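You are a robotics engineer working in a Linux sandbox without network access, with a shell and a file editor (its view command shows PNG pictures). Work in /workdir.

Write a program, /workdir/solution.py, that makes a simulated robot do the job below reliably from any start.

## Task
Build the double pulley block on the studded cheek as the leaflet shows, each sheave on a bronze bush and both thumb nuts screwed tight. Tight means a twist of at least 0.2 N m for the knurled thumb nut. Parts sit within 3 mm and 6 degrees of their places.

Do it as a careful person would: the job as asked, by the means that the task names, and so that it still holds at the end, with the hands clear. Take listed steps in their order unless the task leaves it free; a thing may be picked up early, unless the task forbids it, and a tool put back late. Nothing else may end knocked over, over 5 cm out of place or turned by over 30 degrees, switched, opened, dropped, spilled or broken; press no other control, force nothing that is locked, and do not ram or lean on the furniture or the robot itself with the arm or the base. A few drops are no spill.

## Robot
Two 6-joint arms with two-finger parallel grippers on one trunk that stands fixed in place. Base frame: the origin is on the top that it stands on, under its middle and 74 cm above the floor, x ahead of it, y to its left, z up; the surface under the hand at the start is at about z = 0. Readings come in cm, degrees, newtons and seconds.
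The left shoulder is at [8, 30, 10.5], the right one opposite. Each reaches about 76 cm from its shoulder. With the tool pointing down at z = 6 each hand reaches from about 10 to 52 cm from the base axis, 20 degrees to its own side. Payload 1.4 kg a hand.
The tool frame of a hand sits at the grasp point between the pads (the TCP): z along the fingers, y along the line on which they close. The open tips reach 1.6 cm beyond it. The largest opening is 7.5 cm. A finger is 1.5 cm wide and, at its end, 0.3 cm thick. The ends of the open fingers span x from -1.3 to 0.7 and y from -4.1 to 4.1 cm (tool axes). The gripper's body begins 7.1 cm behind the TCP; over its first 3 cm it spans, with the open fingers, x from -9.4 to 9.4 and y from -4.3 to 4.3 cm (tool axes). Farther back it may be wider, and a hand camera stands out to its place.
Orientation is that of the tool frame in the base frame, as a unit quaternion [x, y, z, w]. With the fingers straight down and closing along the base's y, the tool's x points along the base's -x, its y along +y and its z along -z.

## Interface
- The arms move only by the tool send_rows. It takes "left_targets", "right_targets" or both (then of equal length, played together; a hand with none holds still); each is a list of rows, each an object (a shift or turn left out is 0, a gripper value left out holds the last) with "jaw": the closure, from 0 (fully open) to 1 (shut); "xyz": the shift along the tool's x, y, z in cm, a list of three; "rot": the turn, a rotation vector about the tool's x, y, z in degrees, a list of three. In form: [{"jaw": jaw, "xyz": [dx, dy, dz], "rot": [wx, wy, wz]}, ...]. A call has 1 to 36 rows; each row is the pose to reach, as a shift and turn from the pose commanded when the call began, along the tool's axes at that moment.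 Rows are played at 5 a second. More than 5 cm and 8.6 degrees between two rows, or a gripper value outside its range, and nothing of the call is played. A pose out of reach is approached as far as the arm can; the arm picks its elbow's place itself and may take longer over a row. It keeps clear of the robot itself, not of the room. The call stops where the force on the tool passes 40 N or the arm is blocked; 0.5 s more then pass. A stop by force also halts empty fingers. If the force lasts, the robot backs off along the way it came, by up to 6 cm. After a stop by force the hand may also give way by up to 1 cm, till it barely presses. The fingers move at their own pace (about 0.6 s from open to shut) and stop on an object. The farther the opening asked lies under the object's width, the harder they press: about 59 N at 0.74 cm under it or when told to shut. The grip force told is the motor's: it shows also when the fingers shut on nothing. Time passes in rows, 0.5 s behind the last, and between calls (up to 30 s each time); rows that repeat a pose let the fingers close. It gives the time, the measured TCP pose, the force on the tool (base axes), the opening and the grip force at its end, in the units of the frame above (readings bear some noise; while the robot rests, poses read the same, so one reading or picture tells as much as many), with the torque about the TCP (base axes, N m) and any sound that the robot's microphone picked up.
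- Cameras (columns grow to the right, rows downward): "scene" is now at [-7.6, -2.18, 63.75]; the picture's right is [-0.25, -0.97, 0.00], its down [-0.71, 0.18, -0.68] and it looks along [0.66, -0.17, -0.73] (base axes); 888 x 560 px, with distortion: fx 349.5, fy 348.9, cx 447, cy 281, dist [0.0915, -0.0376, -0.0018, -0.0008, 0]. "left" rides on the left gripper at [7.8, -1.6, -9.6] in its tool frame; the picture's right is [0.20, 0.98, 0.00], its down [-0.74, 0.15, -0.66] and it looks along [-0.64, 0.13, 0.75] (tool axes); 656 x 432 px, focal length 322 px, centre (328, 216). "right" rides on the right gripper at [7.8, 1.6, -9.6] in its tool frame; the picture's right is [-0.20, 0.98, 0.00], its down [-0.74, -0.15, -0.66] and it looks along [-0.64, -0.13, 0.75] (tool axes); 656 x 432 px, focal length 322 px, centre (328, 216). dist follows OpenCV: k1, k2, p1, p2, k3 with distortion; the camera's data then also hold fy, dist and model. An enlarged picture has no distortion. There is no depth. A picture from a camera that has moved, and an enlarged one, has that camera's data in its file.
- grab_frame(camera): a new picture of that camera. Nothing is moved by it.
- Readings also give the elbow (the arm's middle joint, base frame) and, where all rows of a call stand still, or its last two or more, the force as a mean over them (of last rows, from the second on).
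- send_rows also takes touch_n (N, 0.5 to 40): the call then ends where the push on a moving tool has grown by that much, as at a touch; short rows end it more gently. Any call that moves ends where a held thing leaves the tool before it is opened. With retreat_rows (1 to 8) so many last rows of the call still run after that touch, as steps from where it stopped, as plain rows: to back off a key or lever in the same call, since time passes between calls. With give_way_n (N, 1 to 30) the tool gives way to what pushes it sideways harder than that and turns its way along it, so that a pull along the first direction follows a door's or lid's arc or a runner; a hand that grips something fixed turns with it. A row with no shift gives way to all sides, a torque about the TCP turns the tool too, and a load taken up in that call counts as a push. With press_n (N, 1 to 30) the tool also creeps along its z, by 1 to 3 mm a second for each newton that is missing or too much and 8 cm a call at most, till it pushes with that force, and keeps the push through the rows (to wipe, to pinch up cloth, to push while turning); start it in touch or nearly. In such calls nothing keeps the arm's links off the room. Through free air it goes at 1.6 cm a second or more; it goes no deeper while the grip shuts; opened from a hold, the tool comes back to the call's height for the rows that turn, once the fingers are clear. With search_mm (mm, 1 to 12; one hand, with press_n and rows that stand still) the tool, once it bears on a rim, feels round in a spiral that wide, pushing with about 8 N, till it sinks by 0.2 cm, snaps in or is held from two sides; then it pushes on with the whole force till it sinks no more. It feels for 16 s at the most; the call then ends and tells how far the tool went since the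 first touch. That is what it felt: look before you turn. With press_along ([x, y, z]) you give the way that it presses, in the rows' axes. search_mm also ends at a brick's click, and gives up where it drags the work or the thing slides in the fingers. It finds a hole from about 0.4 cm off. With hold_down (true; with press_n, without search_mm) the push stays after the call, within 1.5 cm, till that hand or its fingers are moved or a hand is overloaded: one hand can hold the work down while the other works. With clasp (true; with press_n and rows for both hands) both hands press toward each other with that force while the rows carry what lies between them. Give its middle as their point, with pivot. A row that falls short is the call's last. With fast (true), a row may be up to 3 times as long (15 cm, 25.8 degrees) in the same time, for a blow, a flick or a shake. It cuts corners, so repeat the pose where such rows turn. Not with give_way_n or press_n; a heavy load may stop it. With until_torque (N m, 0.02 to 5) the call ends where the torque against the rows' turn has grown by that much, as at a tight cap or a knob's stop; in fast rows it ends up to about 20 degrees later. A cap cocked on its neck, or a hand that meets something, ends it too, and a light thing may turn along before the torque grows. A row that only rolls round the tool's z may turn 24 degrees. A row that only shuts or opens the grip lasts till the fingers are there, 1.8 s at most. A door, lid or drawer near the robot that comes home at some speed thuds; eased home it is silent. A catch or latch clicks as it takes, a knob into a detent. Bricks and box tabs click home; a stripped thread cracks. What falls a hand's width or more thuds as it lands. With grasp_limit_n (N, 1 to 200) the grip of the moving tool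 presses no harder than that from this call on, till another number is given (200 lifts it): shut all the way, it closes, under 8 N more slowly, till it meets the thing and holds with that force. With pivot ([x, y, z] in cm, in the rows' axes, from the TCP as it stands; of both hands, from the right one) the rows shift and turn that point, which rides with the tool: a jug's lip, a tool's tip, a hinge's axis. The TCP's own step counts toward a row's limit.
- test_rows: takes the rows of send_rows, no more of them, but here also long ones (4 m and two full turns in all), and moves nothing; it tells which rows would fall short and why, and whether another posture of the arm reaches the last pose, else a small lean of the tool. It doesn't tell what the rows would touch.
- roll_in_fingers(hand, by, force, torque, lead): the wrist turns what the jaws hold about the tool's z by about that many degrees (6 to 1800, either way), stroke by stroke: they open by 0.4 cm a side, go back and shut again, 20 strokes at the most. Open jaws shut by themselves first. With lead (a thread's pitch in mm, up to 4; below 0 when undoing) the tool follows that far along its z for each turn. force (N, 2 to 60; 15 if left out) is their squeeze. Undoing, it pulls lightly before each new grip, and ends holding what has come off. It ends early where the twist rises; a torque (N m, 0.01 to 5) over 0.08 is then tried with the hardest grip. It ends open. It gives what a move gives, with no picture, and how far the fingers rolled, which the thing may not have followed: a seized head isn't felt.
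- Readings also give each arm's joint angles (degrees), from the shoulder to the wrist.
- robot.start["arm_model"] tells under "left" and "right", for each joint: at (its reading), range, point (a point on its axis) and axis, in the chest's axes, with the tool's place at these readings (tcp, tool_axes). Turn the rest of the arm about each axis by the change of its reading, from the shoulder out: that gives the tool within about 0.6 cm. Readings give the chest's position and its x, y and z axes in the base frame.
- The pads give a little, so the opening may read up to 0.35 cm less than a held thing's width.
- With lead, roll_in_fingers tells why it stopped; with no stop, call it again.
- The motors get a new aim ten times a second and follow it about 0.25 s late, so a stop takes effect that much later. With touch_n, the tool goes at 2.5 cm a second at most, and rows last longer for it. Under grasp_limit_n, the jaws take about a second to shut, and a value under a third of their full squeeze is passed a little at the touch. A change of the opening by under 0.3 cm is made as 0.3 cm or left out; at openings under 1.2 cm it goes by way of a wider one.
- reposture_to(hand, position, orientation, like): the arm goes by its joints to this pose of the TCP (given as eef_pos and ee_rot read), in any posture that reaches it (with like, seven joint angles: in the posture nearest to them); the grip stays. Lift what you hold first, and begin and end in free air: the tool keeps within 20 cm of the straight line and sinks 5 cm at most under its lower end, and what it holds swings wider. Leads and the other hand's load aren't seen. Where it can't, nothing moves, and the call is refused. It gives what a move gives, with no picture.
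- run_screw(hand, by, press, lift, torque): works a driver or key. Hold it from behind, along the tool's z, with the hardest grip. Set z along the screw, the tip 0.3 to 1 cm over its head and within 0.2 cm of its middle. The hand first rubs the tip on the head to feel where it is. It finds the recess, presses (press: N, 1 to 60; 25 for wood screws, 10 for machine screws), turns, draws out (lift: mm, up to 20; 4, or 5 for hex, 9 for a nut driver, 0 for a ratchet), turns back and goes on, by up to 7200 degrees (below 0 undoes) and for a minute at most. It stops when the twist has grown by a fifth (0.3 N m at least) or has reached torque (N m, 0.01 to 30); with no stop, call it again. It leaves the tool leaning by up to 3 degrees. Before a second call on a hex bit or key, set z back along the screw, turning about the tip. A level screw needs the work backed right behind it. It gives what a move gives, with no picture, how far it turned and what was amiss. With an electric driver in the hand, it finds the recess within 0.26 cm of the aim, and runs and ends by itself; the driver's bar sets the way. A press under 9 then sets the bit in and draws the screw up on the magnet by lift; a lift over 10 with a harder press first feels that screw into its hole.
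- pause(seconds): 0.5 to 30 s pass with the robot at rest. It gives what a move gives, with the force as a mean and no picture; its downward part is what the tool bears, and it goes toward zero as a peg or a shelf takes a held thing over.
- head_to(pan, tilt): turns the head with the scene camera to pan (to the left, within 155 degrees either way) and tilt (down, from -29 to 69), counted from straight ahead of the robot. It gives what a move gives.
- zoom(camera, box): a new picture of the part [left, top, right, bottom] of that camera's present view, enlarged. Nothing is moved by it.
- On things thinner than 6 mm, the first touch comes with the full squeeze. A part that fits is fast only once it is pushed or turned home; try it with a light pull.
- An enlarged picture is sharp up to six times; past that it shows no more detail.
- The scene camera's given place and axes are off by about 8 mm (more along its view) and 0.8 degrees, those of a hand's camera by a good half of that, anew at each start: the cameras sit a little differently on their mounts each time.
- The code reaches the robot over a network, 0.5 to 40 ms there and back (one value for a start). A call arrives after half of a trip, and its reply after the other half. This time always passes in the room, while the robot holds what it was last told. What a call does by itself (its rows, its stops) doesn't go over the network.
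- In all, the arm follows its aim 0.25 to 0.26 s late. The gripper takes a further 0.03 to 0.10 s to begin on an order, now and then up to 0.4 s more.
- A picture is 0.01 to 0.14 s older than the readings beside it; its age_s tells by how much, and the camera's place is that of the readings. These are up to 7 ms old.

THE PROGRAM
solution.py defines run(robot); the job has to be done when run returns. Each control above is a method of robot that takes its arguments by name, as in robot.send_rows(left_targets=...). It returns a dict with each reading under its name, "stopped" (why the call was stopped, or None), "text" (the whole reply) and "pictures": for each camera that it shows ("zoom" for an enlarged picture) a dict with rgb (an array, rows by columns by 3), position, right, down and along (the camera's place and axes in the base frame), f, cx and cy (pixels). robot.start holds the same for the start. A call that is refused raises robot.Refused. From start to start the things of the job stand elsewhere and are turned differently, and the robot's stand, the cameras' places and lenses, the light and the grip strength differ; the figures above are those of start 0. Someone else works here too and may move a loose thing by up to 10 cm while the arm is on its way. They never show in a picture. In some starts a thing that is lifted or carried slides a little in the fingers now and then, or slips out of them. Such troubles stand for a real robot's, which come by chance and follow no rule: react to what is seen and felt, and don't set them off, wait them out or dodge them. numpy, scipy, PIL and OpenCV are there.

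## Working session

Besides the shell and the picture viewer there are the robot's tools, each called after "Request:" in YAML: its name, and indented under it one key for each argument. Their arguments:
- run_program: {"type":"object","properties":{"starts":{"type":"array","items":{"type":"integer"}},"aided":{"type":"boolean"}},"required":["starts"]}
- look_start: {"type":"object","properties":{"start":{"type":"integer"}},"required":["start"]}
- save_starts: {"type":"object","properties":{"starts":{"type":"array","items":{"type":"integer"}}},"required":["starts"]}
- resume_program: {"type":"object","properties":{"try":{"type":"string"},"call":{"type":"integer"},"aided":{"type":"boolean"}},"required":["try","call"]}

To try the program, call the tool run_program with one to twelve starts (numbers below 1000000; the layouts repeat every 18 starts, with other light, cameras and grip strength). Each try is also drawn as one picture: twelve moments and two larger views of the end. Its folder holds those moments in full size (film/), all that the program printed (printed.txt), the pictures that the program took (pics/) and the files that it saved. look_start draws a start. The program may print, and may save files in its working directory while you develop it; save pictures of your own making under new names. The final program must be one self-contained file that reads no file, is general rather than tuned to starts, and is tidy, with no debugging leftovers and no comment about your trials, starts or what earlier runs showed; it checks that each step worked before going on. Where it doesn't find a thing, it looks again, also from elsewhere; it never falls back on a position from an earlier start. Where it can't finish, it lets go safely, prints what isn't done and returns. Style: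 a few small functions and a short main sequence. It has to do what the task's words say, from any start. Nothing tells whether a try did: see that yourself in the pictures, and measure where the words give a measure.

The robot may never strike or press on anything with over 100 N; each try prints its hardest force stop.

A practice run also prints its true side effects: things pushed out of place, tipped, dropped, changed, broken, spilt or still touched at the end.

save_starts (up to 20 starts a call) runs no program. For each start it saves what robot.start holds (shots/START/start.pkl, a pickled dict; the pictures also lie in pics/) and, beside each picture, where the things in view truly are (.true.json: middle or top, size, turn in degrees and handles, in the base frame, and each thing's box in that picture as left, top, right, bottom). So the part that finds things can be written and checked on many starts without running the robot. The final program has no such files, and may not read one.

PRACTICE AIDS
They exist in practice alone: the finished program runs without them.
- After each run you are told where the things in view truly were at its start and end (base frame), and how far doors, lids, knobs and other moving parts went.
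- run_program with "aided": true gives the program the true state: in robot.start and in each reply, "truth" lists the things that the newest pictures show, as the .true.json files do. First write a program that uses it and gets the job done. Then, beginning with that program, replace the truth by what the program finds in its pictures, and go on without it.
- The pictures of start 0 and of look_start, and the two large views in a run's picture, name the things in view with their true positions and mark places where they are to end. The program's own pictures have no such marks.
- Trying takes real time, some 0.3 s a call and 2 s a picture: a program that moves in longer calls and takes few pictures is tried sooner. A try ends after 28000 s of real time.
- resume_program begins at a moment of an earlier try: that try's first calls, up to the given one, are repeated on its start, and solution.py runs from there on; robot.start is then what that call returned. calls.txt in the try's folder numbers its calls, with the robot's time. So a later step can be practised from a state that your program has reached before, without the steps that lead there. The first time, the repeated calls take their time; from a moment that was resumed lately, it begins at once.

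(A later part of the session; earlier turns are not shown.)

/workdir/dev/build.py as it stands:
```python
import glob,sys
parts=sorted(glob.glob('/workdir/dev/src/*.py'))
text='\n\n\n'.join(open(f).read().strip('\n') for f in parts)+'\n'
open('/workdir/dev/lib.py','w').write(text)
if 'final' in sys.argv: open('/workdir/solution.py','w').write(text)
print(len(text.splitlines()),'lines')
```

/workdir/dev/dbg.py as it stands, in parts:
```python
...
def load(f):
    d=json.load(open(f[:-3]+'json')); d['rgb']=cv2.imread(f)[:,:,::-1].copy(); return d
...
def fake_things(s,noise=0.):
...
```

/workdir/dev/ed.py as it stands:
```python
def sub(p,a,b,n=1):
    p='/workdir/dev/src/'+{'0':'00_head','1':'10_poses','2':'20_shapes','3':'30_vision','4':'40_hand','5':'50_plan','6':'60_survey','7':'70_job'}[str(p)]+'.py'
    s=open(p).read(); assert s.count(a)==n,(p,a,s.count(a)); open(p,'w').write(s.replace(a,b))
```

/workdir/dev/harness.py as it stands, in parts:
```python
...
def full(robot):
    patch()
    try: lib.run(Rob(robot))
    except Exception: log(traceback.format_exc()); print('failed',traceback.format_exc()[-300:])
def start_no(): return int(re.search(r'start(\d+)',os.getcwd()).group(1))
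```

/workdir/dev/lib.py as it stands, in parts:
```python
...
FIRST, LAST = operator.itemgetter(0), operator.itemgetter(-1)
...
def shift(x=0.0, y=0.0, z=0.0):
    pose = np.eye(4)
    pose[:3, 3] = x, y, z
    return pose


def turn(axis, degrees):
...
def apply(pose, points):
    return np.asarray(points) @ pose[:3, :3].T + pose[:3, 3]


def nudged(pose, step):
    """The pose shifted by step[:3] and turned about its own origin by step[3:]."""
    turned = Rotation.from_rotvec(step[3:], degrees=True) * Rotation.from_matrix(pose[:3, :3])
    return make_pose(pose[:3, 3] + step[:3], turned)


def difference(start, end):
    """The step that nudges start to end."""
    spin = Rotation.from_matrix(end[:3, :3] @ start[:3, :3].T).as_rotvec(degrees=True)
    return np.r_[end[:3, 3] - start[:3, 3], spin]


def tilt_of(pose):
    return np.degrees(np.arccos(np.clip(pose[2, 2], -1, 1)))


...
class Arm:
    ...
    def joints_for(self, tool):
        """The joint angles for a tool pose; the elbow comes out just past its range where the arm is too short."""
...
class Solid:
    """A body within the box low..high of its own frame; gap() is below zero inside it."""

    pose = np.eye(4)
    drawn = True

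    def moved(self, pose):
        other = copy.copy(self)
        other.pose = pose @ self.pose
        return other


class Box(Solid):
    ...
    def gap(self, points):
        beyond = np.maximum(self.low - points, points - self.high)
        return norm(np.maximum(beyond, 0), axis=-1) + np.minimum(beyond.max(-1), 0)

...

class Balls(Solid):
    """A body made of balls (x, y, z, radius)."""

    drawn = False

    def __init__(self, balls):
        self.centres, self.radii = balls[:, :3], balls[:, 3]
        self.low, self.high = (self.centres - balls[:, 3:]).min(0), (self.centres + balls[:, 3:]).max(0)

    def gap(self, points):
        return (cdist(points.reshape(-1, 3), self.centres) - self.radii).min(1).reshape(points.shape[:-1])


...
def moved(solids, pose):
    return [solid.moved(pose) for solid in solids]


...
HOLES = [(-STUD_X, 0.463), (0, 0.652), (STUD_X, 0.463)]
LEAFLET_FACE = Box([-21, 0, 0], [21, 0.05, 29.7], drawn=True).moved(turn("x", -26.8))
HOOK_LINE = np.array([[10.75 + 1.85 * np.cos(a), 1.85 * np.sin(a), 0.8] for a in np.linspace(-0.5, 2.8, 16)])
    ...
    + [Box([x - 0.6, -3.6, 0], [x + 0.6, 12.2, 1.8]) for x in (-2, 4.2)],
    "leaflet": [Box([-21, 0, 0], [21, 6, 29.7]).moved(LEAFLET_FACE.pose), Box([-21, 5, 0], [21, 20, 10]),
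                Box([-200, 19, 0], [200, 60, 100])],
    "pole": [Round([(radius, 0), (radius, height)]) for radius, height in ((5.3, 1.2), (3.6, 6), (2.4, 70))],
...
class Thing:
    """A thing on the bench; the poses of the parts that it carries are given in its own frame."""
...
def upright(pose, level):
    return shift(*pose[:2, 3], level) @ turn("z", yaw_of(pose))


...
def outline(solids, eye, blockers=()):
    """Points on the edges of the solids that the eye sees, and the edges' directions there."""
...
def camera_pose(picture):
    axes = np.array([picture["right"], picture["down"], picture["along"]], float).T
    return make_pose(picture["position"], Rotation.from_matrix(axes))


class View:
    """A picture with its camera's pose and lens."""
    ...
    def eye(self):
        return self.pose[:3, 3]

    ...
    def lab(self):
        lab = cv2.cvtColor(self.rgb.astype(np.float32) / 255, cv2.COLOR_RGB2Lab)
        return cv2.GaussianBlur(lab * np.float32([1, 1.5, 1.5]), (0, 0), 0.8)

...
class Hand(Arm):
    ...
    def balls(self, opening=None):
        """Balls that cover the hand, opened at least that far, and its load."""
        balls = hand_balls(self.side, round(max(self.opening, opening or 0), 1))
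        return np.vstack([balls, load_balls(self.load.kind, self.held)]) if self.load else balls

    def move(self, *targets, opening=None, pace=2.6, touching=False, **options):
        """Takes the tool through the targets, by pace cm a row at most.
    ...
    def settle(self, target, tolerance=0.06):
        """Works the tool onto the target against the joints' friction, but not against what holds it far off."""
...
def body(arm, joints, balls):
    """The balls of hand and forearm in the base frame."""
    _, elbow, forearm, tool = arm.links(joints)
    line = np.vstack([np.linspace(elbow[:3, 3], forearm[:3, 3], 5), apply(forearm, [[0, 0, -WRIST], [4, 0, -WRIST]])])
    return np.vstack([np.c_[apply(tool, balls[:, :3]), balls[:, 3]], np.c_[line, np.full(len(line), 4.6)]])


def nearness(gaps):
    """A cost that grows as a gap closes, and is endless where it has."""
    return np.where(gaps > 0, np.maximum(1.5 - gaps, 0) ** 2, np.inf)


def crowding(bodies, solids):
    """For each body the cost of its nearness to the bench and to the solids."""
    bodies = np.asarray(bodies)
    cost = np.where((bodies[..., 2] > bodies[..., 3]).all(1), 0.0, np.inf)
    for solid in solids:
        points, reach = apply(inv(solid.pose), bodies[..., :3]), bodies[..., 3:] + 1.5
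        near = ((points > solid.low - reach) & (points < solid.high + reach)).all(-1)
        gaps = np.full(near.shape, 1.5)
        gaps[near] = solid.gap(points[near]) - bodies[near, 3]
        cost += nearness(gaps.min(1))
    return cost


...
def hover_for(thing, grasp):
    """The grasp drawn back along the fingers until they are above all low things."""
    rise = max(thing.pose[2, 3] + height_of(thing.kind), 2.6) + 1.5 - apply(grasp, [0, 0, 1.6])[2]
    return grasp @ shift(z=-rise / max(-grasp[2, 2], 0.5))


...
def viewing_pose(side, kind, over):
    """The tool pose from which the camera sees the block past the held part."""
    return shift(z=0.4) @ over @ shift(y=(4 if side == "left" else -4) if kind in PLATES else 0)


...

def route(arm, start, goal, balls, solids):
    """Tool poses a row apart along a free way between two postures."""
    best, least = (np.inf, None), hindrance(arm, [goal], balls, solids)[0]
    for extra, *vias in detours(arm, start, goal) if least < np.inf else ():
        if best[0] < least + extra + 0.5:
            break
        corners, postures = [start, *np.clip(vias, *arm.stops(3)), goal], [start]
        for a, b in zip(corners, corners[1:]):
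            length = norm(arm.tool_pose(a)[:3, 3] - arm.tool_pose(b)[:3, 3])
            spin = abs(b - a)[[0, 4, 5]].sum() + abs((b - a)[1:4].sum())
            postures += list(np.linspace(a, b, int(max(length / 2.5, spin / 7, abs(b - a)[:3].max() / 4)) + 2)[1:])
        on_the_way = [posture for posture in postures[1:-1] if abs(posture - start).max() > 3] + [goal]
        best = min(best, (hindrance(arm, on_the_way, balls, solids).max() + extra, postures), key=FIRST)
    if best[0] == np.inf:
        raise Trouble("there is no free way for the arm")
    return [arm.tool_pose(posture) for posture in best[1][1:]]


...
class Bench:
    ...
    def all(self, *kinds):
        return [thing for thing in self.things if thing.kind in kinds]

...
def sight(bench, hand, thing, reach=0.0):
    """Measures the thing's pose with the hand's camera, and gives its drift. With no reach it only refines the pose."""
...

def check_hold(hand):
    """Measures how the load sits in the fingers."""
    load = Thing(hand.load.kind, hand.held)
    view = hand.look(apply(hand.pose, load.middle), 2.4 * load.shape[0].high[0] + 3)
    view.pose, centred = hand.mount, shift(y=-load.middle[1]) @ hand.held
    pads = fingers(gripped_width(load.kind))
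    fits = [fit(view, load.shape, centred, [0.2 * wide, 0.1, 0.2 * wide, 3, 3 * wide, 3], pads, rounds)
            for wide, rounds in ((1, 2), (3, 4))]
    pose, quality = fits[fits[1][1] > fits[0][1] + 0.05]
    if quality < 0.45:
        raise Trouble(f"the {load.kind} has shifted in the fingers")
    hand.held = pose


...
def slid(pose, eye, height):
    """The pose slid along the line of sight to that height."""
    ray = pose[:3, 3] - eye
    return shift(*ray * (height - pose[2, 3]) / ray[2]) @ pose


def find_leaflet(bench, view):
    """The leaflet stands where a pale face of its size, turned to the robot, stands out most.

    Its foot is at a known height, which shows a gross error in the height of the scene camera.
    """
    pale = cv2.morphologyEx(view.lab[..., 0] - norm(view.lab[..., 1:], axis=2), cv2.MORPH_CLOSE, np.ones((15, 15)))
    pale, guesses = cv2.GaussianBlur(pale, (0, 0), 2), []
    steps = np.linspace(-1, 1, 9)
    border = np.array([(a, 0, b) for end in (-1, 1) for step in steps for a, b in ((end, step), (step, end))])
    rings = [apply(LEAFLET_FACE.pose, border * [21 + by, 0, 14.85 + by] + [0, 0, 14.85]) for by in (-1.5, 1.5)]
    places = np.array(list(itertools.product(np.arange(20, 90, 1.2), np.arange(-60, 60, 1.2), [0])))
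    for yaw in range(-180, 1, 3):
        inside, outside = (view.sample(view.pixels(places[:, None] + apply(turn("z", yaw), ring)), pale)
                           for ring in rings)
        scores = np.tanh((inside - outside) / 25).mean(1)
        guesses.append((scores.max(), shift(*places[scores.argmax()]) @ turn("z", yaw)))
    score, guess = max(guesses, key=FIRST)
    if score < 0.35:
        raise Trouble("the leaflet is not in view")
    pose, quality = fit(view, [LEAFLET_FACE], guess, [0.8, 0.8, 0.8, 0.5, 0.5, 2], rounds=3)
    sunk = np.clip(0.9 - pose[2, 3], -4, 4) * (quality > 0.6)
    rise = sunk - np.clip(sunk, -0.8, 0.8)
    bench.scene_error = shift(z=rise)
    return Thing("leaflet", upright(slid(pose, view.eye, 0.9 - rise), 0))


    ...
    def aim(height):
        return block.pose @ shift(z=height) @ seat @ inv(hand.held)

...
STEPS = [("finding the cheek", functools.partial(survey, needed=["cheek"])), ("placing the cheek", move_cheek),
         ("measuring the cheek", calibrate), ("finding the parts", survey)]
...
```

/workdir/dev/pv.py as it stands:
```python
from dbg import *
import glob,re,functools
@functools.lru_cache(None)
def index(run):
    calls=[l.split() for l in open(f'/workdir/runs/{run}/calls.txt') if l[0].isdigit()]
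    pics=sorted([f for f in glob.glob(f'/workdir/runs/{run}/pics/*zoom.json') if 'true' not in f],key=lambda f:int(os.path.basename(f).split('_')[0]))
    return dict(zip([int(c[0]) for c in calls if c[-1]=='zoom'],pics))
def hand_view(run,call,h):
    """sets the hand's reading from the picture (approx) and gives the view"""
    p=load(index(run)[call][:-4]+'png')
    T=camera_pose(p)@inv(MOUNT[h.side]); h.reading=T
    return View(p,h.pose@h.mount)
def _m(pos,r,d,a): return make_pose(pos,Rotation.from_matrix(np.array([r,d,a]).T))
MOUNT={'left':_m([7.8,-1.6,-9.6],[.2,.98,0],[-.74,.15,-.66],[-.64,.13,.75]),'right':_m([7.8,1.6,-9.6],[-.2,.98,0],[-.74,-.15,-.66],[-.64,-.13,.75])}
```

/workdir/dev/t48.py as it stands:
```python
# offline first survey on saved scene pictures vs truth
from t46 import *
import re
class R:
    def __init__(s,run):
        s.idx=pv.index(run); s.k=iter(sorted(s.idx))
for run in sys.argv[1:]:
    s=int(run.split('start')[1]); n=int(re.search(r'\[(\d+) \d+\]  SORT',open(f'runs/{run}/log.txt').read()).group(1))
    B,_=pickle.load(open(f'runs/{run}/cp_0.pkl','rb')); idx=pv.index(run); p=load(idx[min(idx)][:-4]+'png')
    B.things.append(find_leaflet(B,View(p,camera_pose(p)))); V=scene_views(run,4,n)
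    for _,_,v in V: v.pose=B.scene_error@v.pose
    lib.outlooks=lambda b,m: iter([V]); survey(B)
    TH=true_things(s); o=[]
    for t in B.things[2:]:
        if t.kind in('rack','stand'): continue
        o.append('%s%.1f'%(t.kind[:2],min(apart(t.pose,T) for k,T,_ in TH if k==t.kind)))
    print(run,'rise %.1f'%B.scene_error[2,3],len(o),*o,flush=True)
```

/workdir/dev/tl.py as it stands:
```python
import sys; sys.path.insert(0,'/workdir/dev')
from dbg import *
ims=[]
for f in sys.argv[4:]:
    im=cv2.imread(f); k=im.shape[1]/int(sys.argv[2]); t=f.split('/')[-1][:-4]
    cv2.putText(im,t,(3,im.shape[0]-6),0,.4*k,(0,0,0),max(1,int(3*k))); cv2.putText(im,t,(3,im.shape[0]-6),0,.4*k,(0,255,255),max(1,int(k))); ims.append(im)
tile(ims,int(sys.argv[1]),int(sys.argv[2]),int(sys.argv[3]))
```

```bash
cd /workdir; export PYTHONPATH=dev:$PYTHONPATH OMP_NUM_THREADS=1; cp -r dev/src dev/src_v1; cat dev/ed.py; cat dev/t25.py; python3 - <<'E'
from ed import sub
sub(2,'''    """A body within the box low..high of its own frame; gap() is below zero inside it."""

    pose = np.eye(4)
    drawn = True
''','''    """A body within the box low..high of its own frame; gap() is below zero inside it.

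    The arms always keep the margin from it, and that much more room where they can.
    """

    pose, drawn, margin, room = np.eye(4), True, 0.0, 1.5
''')
sub(2,'''class Balls(Solid):''','''class Flimsy(Box):
    """A box that a touch may knock over."""

    margin, room = 1.0, 4.0


class Balls(Solid):''')
sub(2,'''Box([-21, 0, 0], [21, 0.05, 29.7], drawn=True).moved(turn("x", -26.8))''','''Box([-21.1, 0, 0], [21.1, 0.05, 30.3], drawn=True).moved(shift(z=0.1) @ turn("x", -29.7))''')
sub(2,'''[Box([-21, 0, 0], [21, 6, 29.7]).moved(LEAFLET_FACE.pose), Box([-21, 5, 0], [21, 20, 10]),
                Box([-200, 19, 0], [200, 60, 100])],''','''[Flimsy([-21.1, 0, 0], [21.1, 6, 30.3]).moved(LEAFLET_FACE.pose), Flimsy([-21.1, 6, 0], [21.1, 19, 10]),
                Box([-200, 20, 0], [200, 60, 9]), Box([-200, 24, 0], [200, 60, 100])],''')
sub(5,'''def nearness(gaps):
    """A cost that grows as a gap closes, and is endless where it has."""
    return np.where(gaps > 0, np.maximum(1.5 - gaps, 0) ** 2, np.inf)
''','''def nearness(gaps, room=1.5):
    """A cost that grows as a gap closes, and is endless where it has."""
    return np.where(gaps > 0, 1.5 / room * np.maximum(room - gaps, 0) ** 2, np.inf)
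''')
sub(5,'''        points, reach = apply(inv(solid.pose), bodies[..., :3]), bodies[..., 3:] + 1.5
        near = ((points > solid.low - reach) & (points < solid.high + reach)).all(-1)
        gaps = np.full(near.shape, 1.5)
        gaps[near] = solid.gap(points[near]) - bodies[near, 3]
        cost += nearness(gaps.min(1))
''','''        points, reach = apply(inv(solid.pose), bodies[..., :3]), bodies[..., 3:] + solid.margin + solid.room
        near = ((points > solid.low - reach) & (points < solid.high + reach)).all(-1)
        gaps = np.full(near.shape, solid.room)
        gaps[near] = solid.gap(points[near]) - bodies[near, 3] - solid.margin
        cost += nearness(gaps.min(1), solid.room)
''')
sub(5,'''def route(arm, start, goal, balls, solids):
    """Tool poses a row apart along a free way between two postures."""
''','''def eased(solid, balls):
    """The solid with its margin cut back as far as the balls are within it already."""
    other = copy.copy(solid)
    other.margin = min(solid.margin, (solid.gap(apply(inv(solid.pose), balls[:, :3])) - balls[:, 3]).min() - 0.2)
    return other


def route(arm, start, goal, balls, solids):
    """Tool poses a row apart along a free way between two postures."""
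    solids = [eased(solid, body(arm, start, balls)) for solid in solids]
''')
sub(6,'''def find_leaflet(bench, view):
    """The leaflet stands where a pale face of its size, turned to the robot, stands out most.

    Its foot is at a known height, which shows a gross error in the height of the scene camera.
    """
    pale =''','''def leaflet_guess(view):
    """The leaflet stands about where a pale face of its size, turned to the robot, stands out most."""
    pale =''')
sub(6,'''[21 + by, 0, 14.85 + by] + [0, 0, 14.85])''','''[21 + by, 0, 15 + by] + [0, 0, 15])''')
sub(6,'''    pose, quality = fit(view, [LEAFLET_FACE], guess, [0.8, 0.8, 0.8, 0.5, 0.5, 2], rounds=3)
    sunk = np.clip(0.9 - pose[2, 3], -4, 4) * (quality > 0.6)
    rise = sunk - np.clip(sunk, -0.8, 0.8)
    bench.scene_error = shift(z=rise)
    return Thing("leaflet", upright(slid(pose, view.eye, 0.9 - rise), 0))
''','''    return guess


def find_leaflet(bench, view):
    """Fits the leaflet's outline. It stands upright on the bench, which shows the scene camera's height and tilt."""
    guess, unprinted = leaflet_guess(view), cv2.morphologyEx(view.lab, cv2.MORPH_CLOSE, np.ones((7, 7)))
    view.lab[..., 0] = unprinted[..., 0]
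    pose, quality = max((fit(view, [LEAFLET_FACE], slid(guess, view.eye, height), [1, 1, 1, 0.6, 0.6, 2], rounds=4)
                         for height in (-1.5, 0, 1.5)), key=LAST)
    if quality > 0.6:
        lean = difference(pose, upright(pose, 0)) * [0, 0, 0, 0.7, 0.7, 0]
        levelled, along = nudged(view.pose, lean) @ inv(view.pose), view.pose[:3, 2]
        bench.scene_error = shift(*-along * (levelled @ pose)[2, 3] / along[2]) @ levelled
    return Thing("leaflet", upright(slid(bench.scene_error @ pose, view.eye, 0), 0))
''')
sub(7,'''        check_hold(hand)
        sight(bench, hand, block, 0.5)
        hand.move(aim(entry + 0.5), pace=1.0)
''','''        check_hold(hand)
        hand.settle(viewing_pose(hand.side, kind, aim(entry + 0.4)), 0.2)
        sight(bench, hand, block, 0.5)
        hand.move(aim(entry + 0.7), pace=1.0)
''')
E
python3 dev/build.py; cat > dev/t55.py <<'E'
from pv import *
import lib
data=pickle.load(open('/tmp/leaf.pkl','rb')); R=[]; f0=lib.fit; Q=[]
def fit(*a,**k):
    r=f0(*a,**k); Q.append(r[1]); return r
lib.fit=fit
for run,p,L,T in data:
    class B: scene_error=np.eye(4)
    v=View(p,camera_pose(p)); t=time.time(); P=find_leaflet(B,v).pose; T=T@shift(0,.27)
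    e=difference(np.eye(4),inv(T)@P)[[0,1,5]]; R.append(e); print(run,np.array(Q[-3:]),e,difference(v.pose,B.scene_error@v.pose),'%.1fs'%(time.time()-t))
R=np.array(R); print(R.mean(0),R.std(0))
E
python3 dev/t55.py
```

```text
def sub(p,a,b,n=1):
    p='/workdir/dev/src/'+{'0':'00_head','1':'10_poses','2':'20_shapes','3':'30_vision','4':'40_hand','5':'50_plan','6':'60_survey','7':'70_job'}[str(p)]+'.py'
    s=open(p).read(); assert s.count(a)==n,(p,a,s.count(a)); open(p,'w').write(s.replace(a,b))
# offline planning over layouts
from dbg import *
import lib
class FH(Arm):
    def __init__(s,side,off):
        super().__init__(side); s.offsets=np.array([0,0,0,off,0,0.]); s.load=None; s.opening=7.5; s.joints=PARKED[side].copy()
    pose=property(lambda s:s.tool_pose(s.joints))
    balls=Hand.balls
    def move(s,*t,opening=None,**k):
        s.joints=s.joints_for(t[-1]); s.opening=opening or s.opening; return {'stopped':None}
    def settle(s,t,*a): s.move(t)
off=float(sys.argv[1])
for s in map(int,sys.argv[2:] or range(18)):
    B=Bench.__new__(Bench); B.things=fake_things(s); B.hands={k:FH(k,off) for k in BASES}; B.setbacks=0; B.refuted=[]; B.sighted=set(); out=[]; t0=time.time()
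    blk=B.block; spot=work_spot(blk,B.solids(blk)); out.append('(%.0f,%.0f,%.0f)'%(*spot[:2,3],yaw_of(spot)))
    def carry(th,seat):
        h,local=choose_grasp(B,th,seat); travel(B,h,hover_for(th,th.pose@local),approach_opening(th.kind)); q=h.joints_for(th.pose@local)
        h.load,h.held,h.opening=th,inv(local),gripped_width(th.kind)
        yaw=seat_option(h,th.kind,h.held,seat,B.solids(th)); low=seat@turn('z',yaw)@inv(h.held)
        over=shift(z=3)@low if th.kind=='cheek' else viewing_pose(h.side,th.kind,shift(z=8.205-seat[2,3])@low)
        try: travel(B,h,over)
        finally: h.load=None
        h.move(shift(z=max(9.1-apply(low,[0,0,1.6])[2],0))@low); h.joints=np.clip(h.joints,*h.stops())
        lean=180-tilt_of(local); out.append('%s%s'%(th.kind[:2],h.side[0].upper())+('/%.0f'%lean if lean>1 else '')+('(e%.0f)'%q[2] if q[2]<33 else '')); return yaw
    try:
        if spot is not blk.pose: carry(blk,spot); blk.pose=spot
        for h in B.hands.values():
            for n in range(5):
                try: visit(B,h,blk,n)
                except Trouble as e: out.append('V%s%d!'%(h.side[0],n))
    except Trouble as e: out.append('CHEEK! %s'%e)
    for k,x,z in STEPS:
        th=min(B.all(k),key=lambda t:apart(t.pose,blk.pose)); seat=shift(x*STUD_X,0,z); yaw=0
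        try: yaw=carry(th,blk.pose@seat)
        except Trouble as e: out.append('%s! %s'%(k.upper(),e)); [setattr(h,'joints',PARKED[h.side].copy()) for h in B.hands.values()]
        B.things.remove(th); blk.parts.append(Thing(k,seat@turn('z',yaw)))
    for i in (0,1):
        nut,other=sorted(blk.parts[-2:],key=lambda n:n.pose[0,3]*blk.parts[4].pose[0,0],reverse=bool(i))
        try:
            h,rolls,hl,F=screwing_plan(B.hands.values(),blk.pose@shift(nut.pose[0,3],0,NUT_SEAT),blk.pose@other.pose,B.solids())
            out.append('T%s%d/%.0f'%(h.side[0],rolls[0]-rolls[-1],180-tilt_of(F)))
            travel(B,hl,shift(z=3)@F,NUT_OPENING); hl.move(F,opening=FORK_OPENING); drive(B,h,shift(z=2.5)@nut_grip(h,blk.pose@nut.pose,rolls[0]),NUT_OPENING)
            park(B,h); hl.move(shift(z=3)@F); park(B,hl)
        except Trouble as e: out.append('TIGHT! %s'%e)
        nut.pose[2,3]=NUT_SEAT
    print(s,*out,'%.0fs'%(time.time()-t0),flush=True)
1665 lines
042_start1009 [0.87 0.87 0.87] [ 0.35 -0.22 -1.45] [-1.13 -0.06  1.56  0.3  -0.22  0.  ] 4.9s
042_start1000 [0.86 0.86 0.87] [ 0.9   0.32 -1.54] [ 0.81 -0.14 -1.13 -0.06 -0.27 -0.  ] 4.6s
040_start1011 [0.84 0.75 0.73] [-1.05 -0.14  0.34] [ 0.19  0.02 -0.27  0.36 -0.03  0.  ] 4.6s
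040_start1008 [0.81 0.86 0.76] [-0.13  1.72 -0.16] [ 0.37 -0.11 -0.53  0.54 -0.11 -0.  ] 4.1s
040_start1007 [0.91 0.91 0.92] [ 0.22  0.81 -0.74] [ 0.59 -0.17 -0.84  0.05  0.07  0.  ] 3.8s
040_start1006 [0.91 0.91 0.91] [ 0.74  0.55 -0.93] [ 0.74 -0.13 -1.03 -0.07  0.06 -0.  ] 3.9s
040_start1005 [0.87 0.9  0.91] [-0.85  0.59 -0.43] [-0.26  0.13  0.41 -0.16 -0.49  0.  ] 4.1s
040_start1004 [0.88 0.88 0.91] [-0.66  1.12 -0.8 ] [ 0.29 -0.24 -0.52  0.09 -0.02  0.  ] 4.2s
040_start1003 [0.8  0.81 0.81] [-0.53 -0.59 -0.82] [-0.1   0.02  0.14  0.21 -0.41  0.  ] 3.7s
040_start1002 [0.86 0.86 0.86] [ 0.21 -0.14  0.83] [-0.38  0.08  0.53  0.68 -0.44  0.  ] 4.1s
039_start144 [0.9  0.89 0.9 ] [-0.71  0.39 -1.59] [-0.26  0.05  0.37  0.22 -0.59  0.  ] 4.1s
039_start143 [0.92 0.93 0.93] [ 0.44  0.42 -1.08] [-0.57  0.06  0.79  0.41  0.09  0.  ] 4.6s
039_start140 [0.81 0.88 0.82] [-1.04  1.33 -0.27] [ 0.11 -0.12 -0.22  0.56  0.2   0.  ] 4.1s
039_start135 [0.85 0.86 0.86] [-0.73  1.38 -0.1 ] [ 0.3  -0.24 -0.53 -0.44 -0.3  -0.  ] 4.2s
039_start134 [0.83 0.84 0.85] [ 0.77  1.11 -1.36] [ 0.09 -0.01 -0.13  0.61  0.04  0.  ] 3.9s
039_start133 [0.85 0.85 0.85] [-0.87 -0.15 -0.16] [-1.91  0.5   2.71 -0.07 -0.27  0.  ] 4.1s
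039_start128 [0.82 0.83 0.84] [ 1.52  0.9  -1.1 ] [ 0.07  0.01 -0.1   0.5   0.01  0.  ] 4.1s
038_start123 [0.92 0.92 0.86] [-0.23  1.28 -0.86] [-0.34  0.16  0.52  0.14 -0.11  0.  ] 3.7s
038_start115 [0.9  0.93 0.95] [-0.35  0.88  0.12] [ 1.18 -0.28 -1.67  0.28 -0.45 -0.  ] 3.8s
034_start121 [0.76 0.76 0.76] [-1.45 -0.32  0.65] [-0.48  0.08  0.68  0.56 -0.02 -0.  ] 4.0s
034_start116 [0.87 0.87 0.87] [-0.54  0.88 -0.57] [-0.08  0.01  0.11  0.28 -0.13 -0.  ] 4.2s
034_start109 [0.86 0.87 0.91] [ 0.64  1.42 -1.16] [ 0.21 -0.05 -0.29  0.82  0.18 -0.  ] 3.8s
031_start98 [0.85 0.87 0.84] [-0.92 -0.01 -0.75] [-0.63  0.29  0.95  0.62 -0.34  0.  ] 3.3s
031_start96 [0.74 0.75 0.75] [-1.45  1.08  0.66] [-0.01  0.    0.02 -0.04 -0.25 -0.  ] 3.0s
031_start95 [0.89 0.9  0.9 ] [-0.   -0.32  0.98] [ 0.23 -0.06 -0.33 -0.52 -0.45  0.  ] 3.4s
031_start94 [0.88 0.87 0.87] [-1.52  0.15  0.42] [ 0.14 -0.02 -0.2   0.19 -0.   -0.  ] 3.9s
031_start104 [0.76 0.81 0.8 ] [ 0.95 -1.02 -0.71] [ 0.07 -0.05 -0.13  0.4   0.16  0.  ] 3.9s
031_start101 [0.83 0.84 0.79] [-0.98 -0.5   0.16] [ 0.02 -0.01 -0.03  0.39 -0.41 -0.  ] 3.3s
030_start86 [0.88 0.82 0.83] [ 1.48 -0.1  -2.03] [-0.    0.    0.    0.53 -0.63  0.  ] 3.2s
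030_start80 [0.86 0.87 0.85] [-0.91  1.59 -0.24] [-0.87  0.06  1.2   0.97  0.11  0.  ] 3.6s
030_start79 [0.88 0.9  0.84] [-0.48  0.79 -1.01] [ 0.57 -0.15 -0.81  0.37 -0.18 -0.  ] 3.7s
030_start68 [0.94 0.94 0.94] [ 0.13  1.7  -0.03] [-0.14  0.17  0.31  0.35 -0.15  0.  ] 3.7s
030_start62 [0.89 0.91 0.93] [-0.44  1.07 -0.46] [-0.31  0.04  0.43  0.03 -0.31  0.  ] 3.0s
030_start61 [0.88 0.92 0.83] [ 0.37  0.57 -1.67] [-0.24  0.06  0.34  0.4   0.62  0.  ] 4.0s
[-0.21  0.54 -0.52] [0.81 0.72 0.76]
```

```bash
cd /workdir; export PYTHONPATH=dev:$PYTHONPATH OMP_NUM_THREADS=1; python3 - <<'E'
from ed import sub
sub(6,'''    guess, unprinted = leaflet_guess(view), cv2.morphologyEx(view.lab, cv2.MORPH_CLOSE, np.ones((7, 7)))
    view.lab[..., 0] = unprinted[..., 0]
''','''    guess = leaflet_guess(view)
    view.lab[..., 0] = cv2.morphologyEx(view.lab[..., 0], cv2.MORPH_CLOSE, np.ones((7, 7)))  # wipes out the print
''')
sub(2,'''[Flimsy([-21.1, 0, 0], [21.1, 6, 30.3]).moved(LEAFLET_FACE.pose), Flimsy([-21.1, 6, 0], [21.1, 19, 10]),''','''[Flimsy([-21, -0.5, 0], [21, 6, 30.3]).moved(LEAFLET_FACE.pose), Flimsy([-21, 6, 0], [21, 19, 10]),''')
E
python3 dev/build.py
python3 - <<'E'
s=open('dev/t25.py').read()
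s=s.replace("""        s.joints=s.joints_for(t[-1]);""","""        for i,P in enumerate(t):
            b=body(s,s.joints_for(P),s.balls(opening)); g=min((x.gap(apply(inv(x.pose),b[:,:3]))-b[:,3]).min() for x in TRUE.solids[:2]); G[i==len(t)-1].append(g)
        s.joints=s.joints_for(t[-1]);""")
s=s.replace("B.things=fake_things(s);","B.things=fake_things(s); TRUE=copy.copy(B.all('leaflet')[0]); G=[[99],[99]]; L=B.all('leaflet')[0]; L.pose=L.pose@shift(float(os.environ.get('DX',0)),float(os.environ.get('DY',0)));")
s=s.replace("q=h.joints_for(th.pose@local)\n","q=h.joints_for(th.pose@local); h.move(th.pose@local); h.move(hover_for(th,th.pose@local))\n")
s=s.replace("        lean=180-tilt_of(local); out.append('%s%s'%(th.kind[:2],h.side[0].upper())+('/%.0f'%lean if lean>1 else '')+('(e%.0f)'%q[2] if q[2]<33 else '')); return yaw","        lean=180-tilt_of(local); g=min(G[0]),min(G[1]); G[:]=[99],[99]\n        if min(g)<5: out.append('%s%s'%(th.kind[:2],h.side[0].upper())+('/%.0f'%lean if lean>1 else '')+'[%.1f %.1f]'%g)\n        return yaw")
s=s.replace("out.append('T%s%d/%.0f'%(h.side[0],rolls[0]-rolls[-1],180-tilt_of(F)))","pass").replace("print(s,*out,","print(s,*out,'T[%.0f %.0f]'%(min(G[0]),min(G[1])),")
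open('dev/t56.py','w').write(s)
E
(python3 dev/t56.py 0 0 1 2 3 4 5 6 7 8 > /tmp/a.txt & python3 dev/t56.py 0 9 10 11 12 13 14 15 16 17 > /tmp/b.txt; wait); cat /tmp/a.txt /tmp/b.txt
```

```text
1665 lines
0 (20,3,120) buL/30[6.4 3.2] spR/30[6.7 3.4] T[21 20] 43s
1 (22,2,141) hoR/12[4.2 12.5] toR/30[3.8 10.3] nuR/24[6.9 4.6] T[11 11] 44s
2 (24,-2,60) shL[7.1 4.5] spR/30[6.0 2.6] waL/24[3.1 5.5] T[6 6] 51s
3 (19,0,90) buL/30[6.0 3.6] nuR[5.0 4.1] T[24 23] 49s
4 (19,-2,90) spR[6.2 4.9] waL[4.7 3.2] waR[4.0 3.0] T[16 17] 48s
5 (19,-2,90) shL[4.5 3.9] spL[6.4 4.9] waR[5.0 4.3] waR[5.2 4.0] nuR[6.6 4.9] T[22 23] 42s
6 (19,4,120) chR[4.9 6.2] T[21 22] 45s
7 (18,3,90) buR[4.3 17.9] hoR/12[3.8 14.4] toR/30[3.8 12.2] T[7 9] 49s
9 (18,-9,15) spL[4.9 7.3] spR/35[5.8 1.9] nuR/47[3.9 3.9] T[5 8] 47s
10 (24,-2,60) buR[4.1 17.8] spR[4.4 15.4] spL[6.3 4.0] hoR[4.3 12.1] buL/47[4.7 2.8] spL[5.0 2.9] waL[3.3 6.4] waR[4.8 6.2] T[4 6] 50s
11 (25,2,120) nuR[6.3 4.2] T[17 15] 49s
12 (25,2,135) buL[5.2 3.1] spL[6.6 4.8] spR/30[6.7 3.3] T[12 9] 50s
13 (19,-2,90) nuR[6.8 4.7] T[24 26] 43s
14 (19,-2,90) shR/18[3.6 3.3] hoR[4.3 17.9] waR[6.6 4.9] T[20 21] 43s
15 (18,3,105) shL[5.3 4.7] nuR[6.7 4.8] T[22 22] 44s
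16 (19,-2,90) buL/47[8.7 4.4] spL[4.3 4.8] waR[3.1 3.2] waR[5.3 4.1] nuR/6[4.3 4.7] T[22 24] 45s
17 (18,8,150) buL[4.9 5.7] waL[3.8 6.7] nuL[4.5 7.5] T[10 16] 56sAttributeError: 'NoneType' object has no attribute 'radians'

The above exception was the direct cause of the following exception:

Traceback (most recent call last):
  File "/workdir/dev/t56.py", line 38, in <module>
    try: yaw=carry(th,blk.pose@seat)
             ~~~~~^^^^^^^^^^^^^^^^^^
  File "/workdir/dev/t56.py", line 21, in carry
    yaw=seat_option(h,th.kind,h.held,seat,B.solids(th)); low=seat@turn('z',yaw)@inv(h.held)
                                                                  ~~~~^^^^^^^^^
  File "/workdir/dev/lib.py", line 43, in turn
    pose[i, i] = pose[j, j] = np.cos(np.radians(degrees))
                                     ~~~~~~~~~~^^^^^^^^^
TypeError: loop of ufunc does not support argument 0 of type NoneType which has no callable radians method
```

```bash
cd /workdir; export PYTHONPATH=dev:$PYTHONPATH OMP_NUM_THREADS=1; python3 - <<'E'
from ed import sub
sub(2,'''    margin, room = 1.0, 4.0''','''    margin, room = 0.3, 4.7''')
E
python3 dev/build.py; (python3 dev/t48.py 039_start133 039_start135 039_start140 039_start128 > /tmp/a.txt 2>&1 & (python3 dev/t48.py 039_start134 039_start143 039_start144; WY=90 python3 dev/t56.py 0 9 10) > /tmp/b.txt 2>&1; wait); cat /tmp/a.txt /tmp/b.txt | cut -c1-200
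cat > solution.py <<'E'
import sys; sys.path.insert(0,'/workdir/dev')
from harness import *
def run(robot):
    del lib.STEPS[{1009:6,1000:10}[start_no()]:]
    full(robot)
E
```

```text
1665 lines
039_start133 rise 2.7 15 ch1.2 ho1.3 to1.2 sh1.1 nu1.1 sh1.0 bu1.1 bu1.2 nu1.1 wa1.1 wa1.1 sp1.1 sp1.0 sp1.0 sp1.1
039_start135 rise -0.5 15 ch1.7 ho2.0 to1.9 nu1.6 sh1.4 nu1.9 sh1.3 bu1.4 wa1.5 sp1.6 bu1.4 sp1.4 sp1.4 sp1.4 wa1.6
039_start140 rise -0.2 9 ch1.8 sh1.9 bu1.7 sp1.8 wa1.7 sp1.5 sp1.5 bu1.5 sp1.6
039_start128 rise -0.1 15 ch1.4 ho1.0 to1.2 nu1.2 sh1.6 sh1.3 nu1.2 bu1.3 wa1.4 bu1.5 sp1.5 sp1.5 wa1.4 sp1.1 sp1.5
039_start134 rise -0.1 14 ch0.5 ho0.4 to0.3 nu0.6 sh1.1 sh1.0 bu0.5 nu0.7 wa0.7 bu0.6 sp1.2 sp0.6 sp0.6 sp0.8
039_start143 rise 0.8 15 ch0.3 ho0.1 to0.0 sh0.2 wa0.3 nu0.4 sh0.4 wa0.3 nu0.2 bu0.3 sp0.4 sp0.3 bu0.4 sp0.4 sp0.4
039_start144 rise 0.5 15 ch0.8 ho0.8 to0.7 sh0.9 nu0.7 sh0.7 wa0.7 sp0.7 nu0.7 bu0.7 sp0.7 wa0.7 bu0.7 sp0.7 sp0.7
9 (18,-9,15) spL[4.9 7.3] spR/35[5.8 1.9] nuR/47[3.4 3.9] T[3 8] 54s
10 (24,-2,60) buR[4.1 17.8] spR[4.4 15.4] spL[6.3 4.0] hoR[4.3 12.1] buL/47[4.7 2.8] spL[5.0 2.9] waL[3.3 6.4] waR[4.8 6.2] T[4 6] 53s
```

Request:
run_program:
  starts: [1009,1000]
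  aided: true

```text
start 1009: the program ran to its end; ended at 227 s after 137 calls; force stops 0; side effects: none; picture: runs/044_start1009/film.png
truly, at the start (base frame, cm): studded cheek middle [22.5, 2.5, 3.9], turned 141.0 degrees; hook plate middle [56.7, -39.5, 2.2], turned -42.0 degrees; top cheek middle [60.8, -31.5, 2.2], turned -45.0 degrees; bronze bush middle [27.8, -36.1, 0.9], turned 125.0 degrees; rope sheave middle [45.3, -26.0, 0.8], turned 39.0 degrees; steel spacer middle [31.5, -5.8, 0.9], turned 103.0 degrees; steel spacer middle [16.7, -4.6, 0.9], turned 2.0 degrees; bronze bush middle [31.0, -22.6, 0.9], turned 89.0 degrees; rope sheave middle [12.9, 15.2, 0.8], turned -90.0 degrees; steel spacer middle [8.8, -3.0, 0.9], turned -99.0 degrees; steel spacer middle [24.5, -9.8, 0.9], turned 132.0 degrees; thick washer middle [44.9, -7.4, 2.3], turned -45.0 degrees; thick washer middle [49.1, -11.7, 2.3], turned -45.0 degrees; knurled thumb nut middle [36.2, -16.3, 0.6], turned 76.0 degrees; knurled thumb nut middle [61.4, -22.0, 0.6], turned 27.0 degrees; pulley leaflet middle [62.3, 0.8, 13.3], turned -41.0 degrees
truly, at the end (base frame, cm): studded cheek middle [22.5, 2.5, 3.9], turned 141.0 degrees; hook plate middle [56.7, -39.5, 2.2], turned -42.0 degrees; top cheek middle [60.8, -31.5, 2.2], turned -45.0 degrees; bronze bush middle [27.8, -36.1, 0.9], turned 125.0 degrees; rope sheave middle [45.3, -26.0, 0.8], turned 39.0 degrees; steel spacer middle [31.5, -5.8, 0.9], turned 103.0 degrees; steel spacer middle [16.7, -4.6, 0.9], turned 2.0 degrees; bronze bush middle [22.5, 2.6, 1.7], turned -152.0 degrees; rope sheave middle [22.5, 2.6, 1.6], turned -116.0 degrees; steel spacer middle [8.8, -3.0, 0.9], turned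 -99.0 degrees; steel spacer middle [24.5, -9.8, 0.9], turned 132.0 degrees; thick washer middle [44.9, -7.4, 2.3], turned -45.0 degrees; thick washer middle [49.1, -11.7, 2.3], turned -45.0 degrees; knurled thumb nut middle [36.2, -16.3, 0.6], turned 76.0 degrees; knurled thumb nut middle [61.4, -22.0, 0.6], turned 27.0 degrees
[137] The block is built and both nuts are tight.

start 1000: the program ran to its end; ended at 474 s after 313 calls; force stops 0; side effects: none; picture: runs/044_start1000/film.png
truly, at the start (base frame, cm): studded cheek middle [29.3, -6.1, 3.9], turned -122.0 degrees; hook plate middle [52.8, -29.0, 2.2], turned -46.0 degrees; top cheek middle [57.3, -20.9, 2.2], turned -45.0 degrees; bronze bush middle [22.8, -13.5, 0.9], turned 34.0 degrees; rope sheave middle [21.3, 10.0, 0.8], turned 17.0 degrees; steel spacer middle [35.0, -21.6, 0.9], turned 48.0 degrees; steel spacer middle [12.6, -5.9, 0.9], turned 46.0 degrees; bronze bush middle [39.4, 26.7, 0.9], turned -65.0 degrees; rope sheave middle [12.7, 16.2, 0.8], turned 178.0 degrees; steel spacer middle [33.8, 16.9, 0.9], turned 24.0 degrees; steel spacer middle [36.7, 11.2, 0.9], turned 26.0 degrees; thick washer middle [41.4, 3.2, 2.3], turned -45.0 degrees; thick washer middle [44.2, 0.0, 0.9], turned -64.0 degrees; knurled thumb nut middle [31.3, -15.6, 0.6], turned 155.0 degrees; knurled thumb nut middle [34.4, -32.4, 0.6], turned 25.0 degrees; pulley leaflet middle [60.2, 10.2, 13.3], turned -45.0 degrees
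truly, at the end (base frame, cm): studded cheek middle [24.5, -2.0, 3.9], turned -120.0 degrees; hook plate middle [26.2, 1.0, 3.0], turned 60.0 degrees; top cheek middle [57.3, -20.9, 2.2], turned -45.0 degrees; rope sheave middle [24.6, -2.0, 1.6], turned -115.0 degrees; steel spacer middle [35.0, -21.6, 0.9], turned 48.0 degrees; bronze bush middle [24.5, -2.0, 4.3], turned -65.0 degrees; rope sheave middle [12.7, 16.2, 0.8], turned 178.0 degrees; steel spacer middle [33.8, 16.9, 0.9], turned 24.0 degrees; steel spacer middle [22.2, -6.0, 1.7], turned -61.0 degrees; thick washer middle [41.4, 3.2, 2.3], turned -45.0 degrees; thick washer middle [44.2, 0.0, 0.9], turned -64.0 degrees; knurled thumb nut middle [31.3, -15.6, 0.6], turned 155.0 degrees; knurled thumb nut middle [34.4, -32.4, 0.6], turned 25.0 degrees
[313] The block is built and both nuts are tight.
```

```bash
cd /workdir; export PYTHONPATH=dev:$PYTHONPATH OMP_NUM_THREADS=1; python3 dev/tl.py 3 500 315 runs/044_start1000/film/{09,10,11}* runs/044_start1009/film/{09,10,11}*; awk '/STEP 9/,0' runs/044_start1000/log.txt | cut -c1-170; grep -h "see . [a-z ]* q" runs/044_start1000/log.txt | grep -v cheek | awk 'NR%2==1' | cut -c1-120
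```

```text
[275 408] STEP 9 putting on a bush
[275 408]  grasp bush left [40.02 27.37  0.  ] tilt0 lean47
[276 419]    mv r 34 [ 13.99 -42.51  14.11] miss [ 0.04  0.01  0.01  0.66 -0.28  0.29] F [0.5, -0.9, 0.8] Mz 0.04 op 6.64 drive
[277 425]    mv l 27 [36.61 30.51  5.55] miss [ 0.07  0.22  0.36  0.15 -0.11  0.61] F [1.2, 1.5, 2.4] Mz 0.02 op 3.08 drive
[278 425]  see l bush q0.73 [-0.87 -0.47 -0.13  0.18  0.26 -0.04] z-0.13 tilt0.3 true[ 0.25 -0.2 ] 
[278 425]  grasp bush left [39.15 26.9  -0.13] tilt0 lean47
[279 429]    mv l 3 [35.67 29.88  5.06] miss [ 0.07  0.01 -0.14 -0.1   0.14 -0.04] F [0.2, -0.4, 1.6] Mz 0.02 op 3.08 drive
[280 429]  see l bush q0.76 [ 0.17 -0.05  0.01 -0.09 -0.16 -0.  ] z-0.11 tilt0.1 true[ 0.08 -0.14] 
[281 429]  see l bush q0.81 [-0.01  0.04  0.05 -0.1   0.08 -0.05] z-0.06 tilt0.2 true[ 0.09 -0.19] 
[282 431]    mv l 1 [38.61 27.32  2.08] miss [-0.07 -0.11  0.11 -0.02 -0.28 -0.34] F [0.4, 1.4, 1.8] Mz -0.06 op 3.08 pick
[283 432]    mv l 1 [38.69 27.39  1.58] miss [ 0.01 -0.04 -0.09 -0.02 -0.07  0.15] F [0.3, 0.0, 1.7] Mz -0.03 op 3.08 settle
[284 433]    mv l 2 [38.75 27.44  1.59] miss [ 0.06  0.05  0.01  0.05 -0.18  0.03] F [-0.4, -0.1, 0.9] Mz -0.01 op 1.68 pick
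[285 434]    mv l 1 [38.38 27.34  2.6 ] miss [-0.3  -0.09 -0.47  0.03  0.68  0.03] F [-0.3, -0.1, -1.9] Mz -0.05 op 1.68 pick
[286 435]    mv l 1 [35.78 29.86  5.24] miss [-0.02  0.    0.05 -0.14  0.39  0.09] F [4.1, -1.0, -0.9] Mz 0.07 op 1.68 settle
[287 435]  hold bush q0.66 [-0.05  0.02  0.08 -0.26  2.12 -0.01] op 1.68
[289 444]    mv l 40 [23.31 -0.45 10.24] miss [-0.16  0.44 -0.06  0.68 -0.37  0.01] F [-2.9, 5.8, -3.2] Mz 0.02 op 1.68 drive
[290 445]    mv l 1 [23.51 -0.93 10.23] miss [ 0.04 -0.04 -0.07  0.37 -0.15 -0.04] F [-0.7, 0.5, -0.2] Mz -0.03 op 1.68 settle
[291 445]  see l cheek q0.78 [ 0.38 -0.64  0.17 -0.27  0.21  1.39] z0.24 tilt0.5 true[-0.08  0.14] REL l bush 0.06 -0.15 -0.12
[292 449]    mv l 1 [23.89 -1.52 10.52] miss [ 0.02 -0.03  0.06 -0.26 -0.05 -0.68] F [-0.9, 2.7, -1.7] Mz -0.03 op 1.68 settle
[293 450]    mv l 1 [24.04 -1.66  9.12] miss [ 0.18 -0.15  0.45 -0.5  -0.02 -0.13] F [-1.7, -0.9, 1.5] Mz 0.05 op 1.68 settle
[294 450]    mv l 1 [24.   -1.49  8.51] miss [ 0.14  0.02 -0.15 -0.27  0.11  0.34] F [-1.1, 3.7, -0.9] Mz -0.07 op 1.68 settle
[295 451]    mv l 1 [23.81 -1.47  8.49] miss [-0.05  0.03 -0.18  0.34  0.17  0.22] F [-1.6, 2.1, 0.3] Mz 0.06 op 1.68 settle
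[296 451]  hold bush q0.74 [-0.01  0.01  0.01  0.17 -0.13 -0.09] op 1.68
[297 451]  see l cheek q0.70 [-0.03 -0.01 -0.02  0.01 -0.14 -0.01] z0.22 tilt0.4 true[-0.05  0.15] REL l bush 0.02 -0.08 -0.12
[298 454]    mv l 1 [23.81 -1.65  8.6 ] miss [ 0.02 -0.14  0.05 -0.28  0.02  0.16] F [1.4, -4.2, 1.2] Mz 0.01 op 1.68 thread_on
[299 455]    mv l 1 [23.7  -1.44  8.13] miss [-0.09  0.07 -0.07  0.07 -0.22  0.11] F [-0.3, 5.3, -2.9] Mz -0.01 op 1.68 settle
[300 456]    mv l 1 [23.82 -1.52  8.18] miss [ 0.03 -0.01 -0.02  0.2  -0.15 -0.1 ] F [-2.9, 5.4, -2.8] Mz 0.08 op 1.68 settle
[301 456]  glance q0.62 [ 0.14 -0.01] off [-0.04  0.1   6.33] REL l bush 0.05 -0.11 -0.01
[302 457]    mv l 1 [23.86 -1.54  8.18] miss [-0.07 -0.01 -0.02 -0.01  0.03 -0.11] F [-3.1, 4.1, -1.8] Mz 0.1 op 1.68 settle
[303 458]    mv l 1 [23.85 -1.53  8.18] miss [-0.08 -0.   -0.02 -0.01  0.03 -0.11] F [-1.6, 1.1, -0.3] Mz 0.04 op 1.68 settle
[304 459]    mv l 1 [23.91 -1.51  8.14] miss [-0.02  0.02 -0.06  0.12  0.1  -0.09] F [-2.3, 3.9, -0.9] Mz 0.11 op 1.68 settle
[305 459]  glance q0.65 [-0.04  0.03] off [-0.   -0.02  6.29] REL l bush 0.04 -0.10 -0.07
[306 460]    mv l 1 [24.01 -1.6   7.26] miss [ 0.12 -0.09  0.31 -0.06 -0.    0.28] F [-0.5, -0.2, 0.9] Mz -0.05 op 1.68 thread_on
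[307 461]    mv l 1 [23.99 -1.57  5.38] miss [ 0.11 -0.05  0.01 -0.56 -0.16  0.07] F [-0.5, -0.5, 4.5] Mz 0.07 op 1.68 thread_on
[308 462]    mv l 2 [23.94 -1.55  5.33] miss [-0.05  0.02 -0.05 -0.   -0.   -0.  ] F [-0.6, -0.1, 0.7] Mz 0.01 op 2.68 let_go
[309 464]    mv l 1 [23.94 -1.49  9.79] miss [-0.01  0.07 -0.35  0.29  0.06  0.  ] F [0.0, 0.8, -1.2] Mz 0.01 op 2.68 lift
[310 464]  see l cheek q0.75 [-0.09 -0.01  0.03 -0.07  0.02  0.03] z0.25 tilt0.5 true[-0.06  0.14] 
[311 464]  seat bush q0.80 dz -0.04
[312 466]    mv l 2 [23.93 -1.49  9.86] miss [-0.01 -0.    0.07  0.08  0.08 -0.12] F [-1.2, 0.3, -1.7] Mz 0.01 op 3.88 clear_hands
[313 474]    mv l 36 [12.82 42.49 14.13] miss [ 0.15 -0.03  0.03  0.25 -0.15 -0.11] F [2.1, 1.2, 0.6] Mz -0.05 op 3.88 drive
[313 474] PRINT The block is built and both nuts are tight.
[108 177]  see r bush q0.85 [ 0.29  0.07 -0.12 -0.13 -0.14  0.01] z-0.12 tilt0.2 true[ 0.31 -0.44] 
[145 226]  see l sheave q0.80 [-0.34 -0.23 -0.16  0.43 -0.04 -0.08] z-0.16 tilt0.4 true[ 0.37 -0.28] 
[180 279]  see r spacer q0.75 [ 0.13  0.39  0.02  0.02  0.31 -0.01] z0.02 tilt0.3 true[ 0.49 -0.71] 
[211 327]  see l spacer q0.71 [-0.22 -0.07 -0.11 -0.02 -0.07 -0.  ] z-0.11 tilt0.1 true[ 0.28 -0.4 ] 
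[248 378]  see r hook plate q0.83 [ 0.67 -0.01 -0.    0.39 -0.6   0.18] z1.80 tilt0.7 true[ 0.41 -0.31] 
[278 425]  see l bush q0.73 [-0.87 -0.47 -0.13  0.18  0.26 -0.04] z-0.13 tilt0.3 true[ 0.25 -0.2 ] 
[281 429]  see l bush q0.81 [-0.01  0.04  0.05 -0.1   0.08 -0.05] z-0.06 tilt0.2 true[ 0.09 -0.19] 
```

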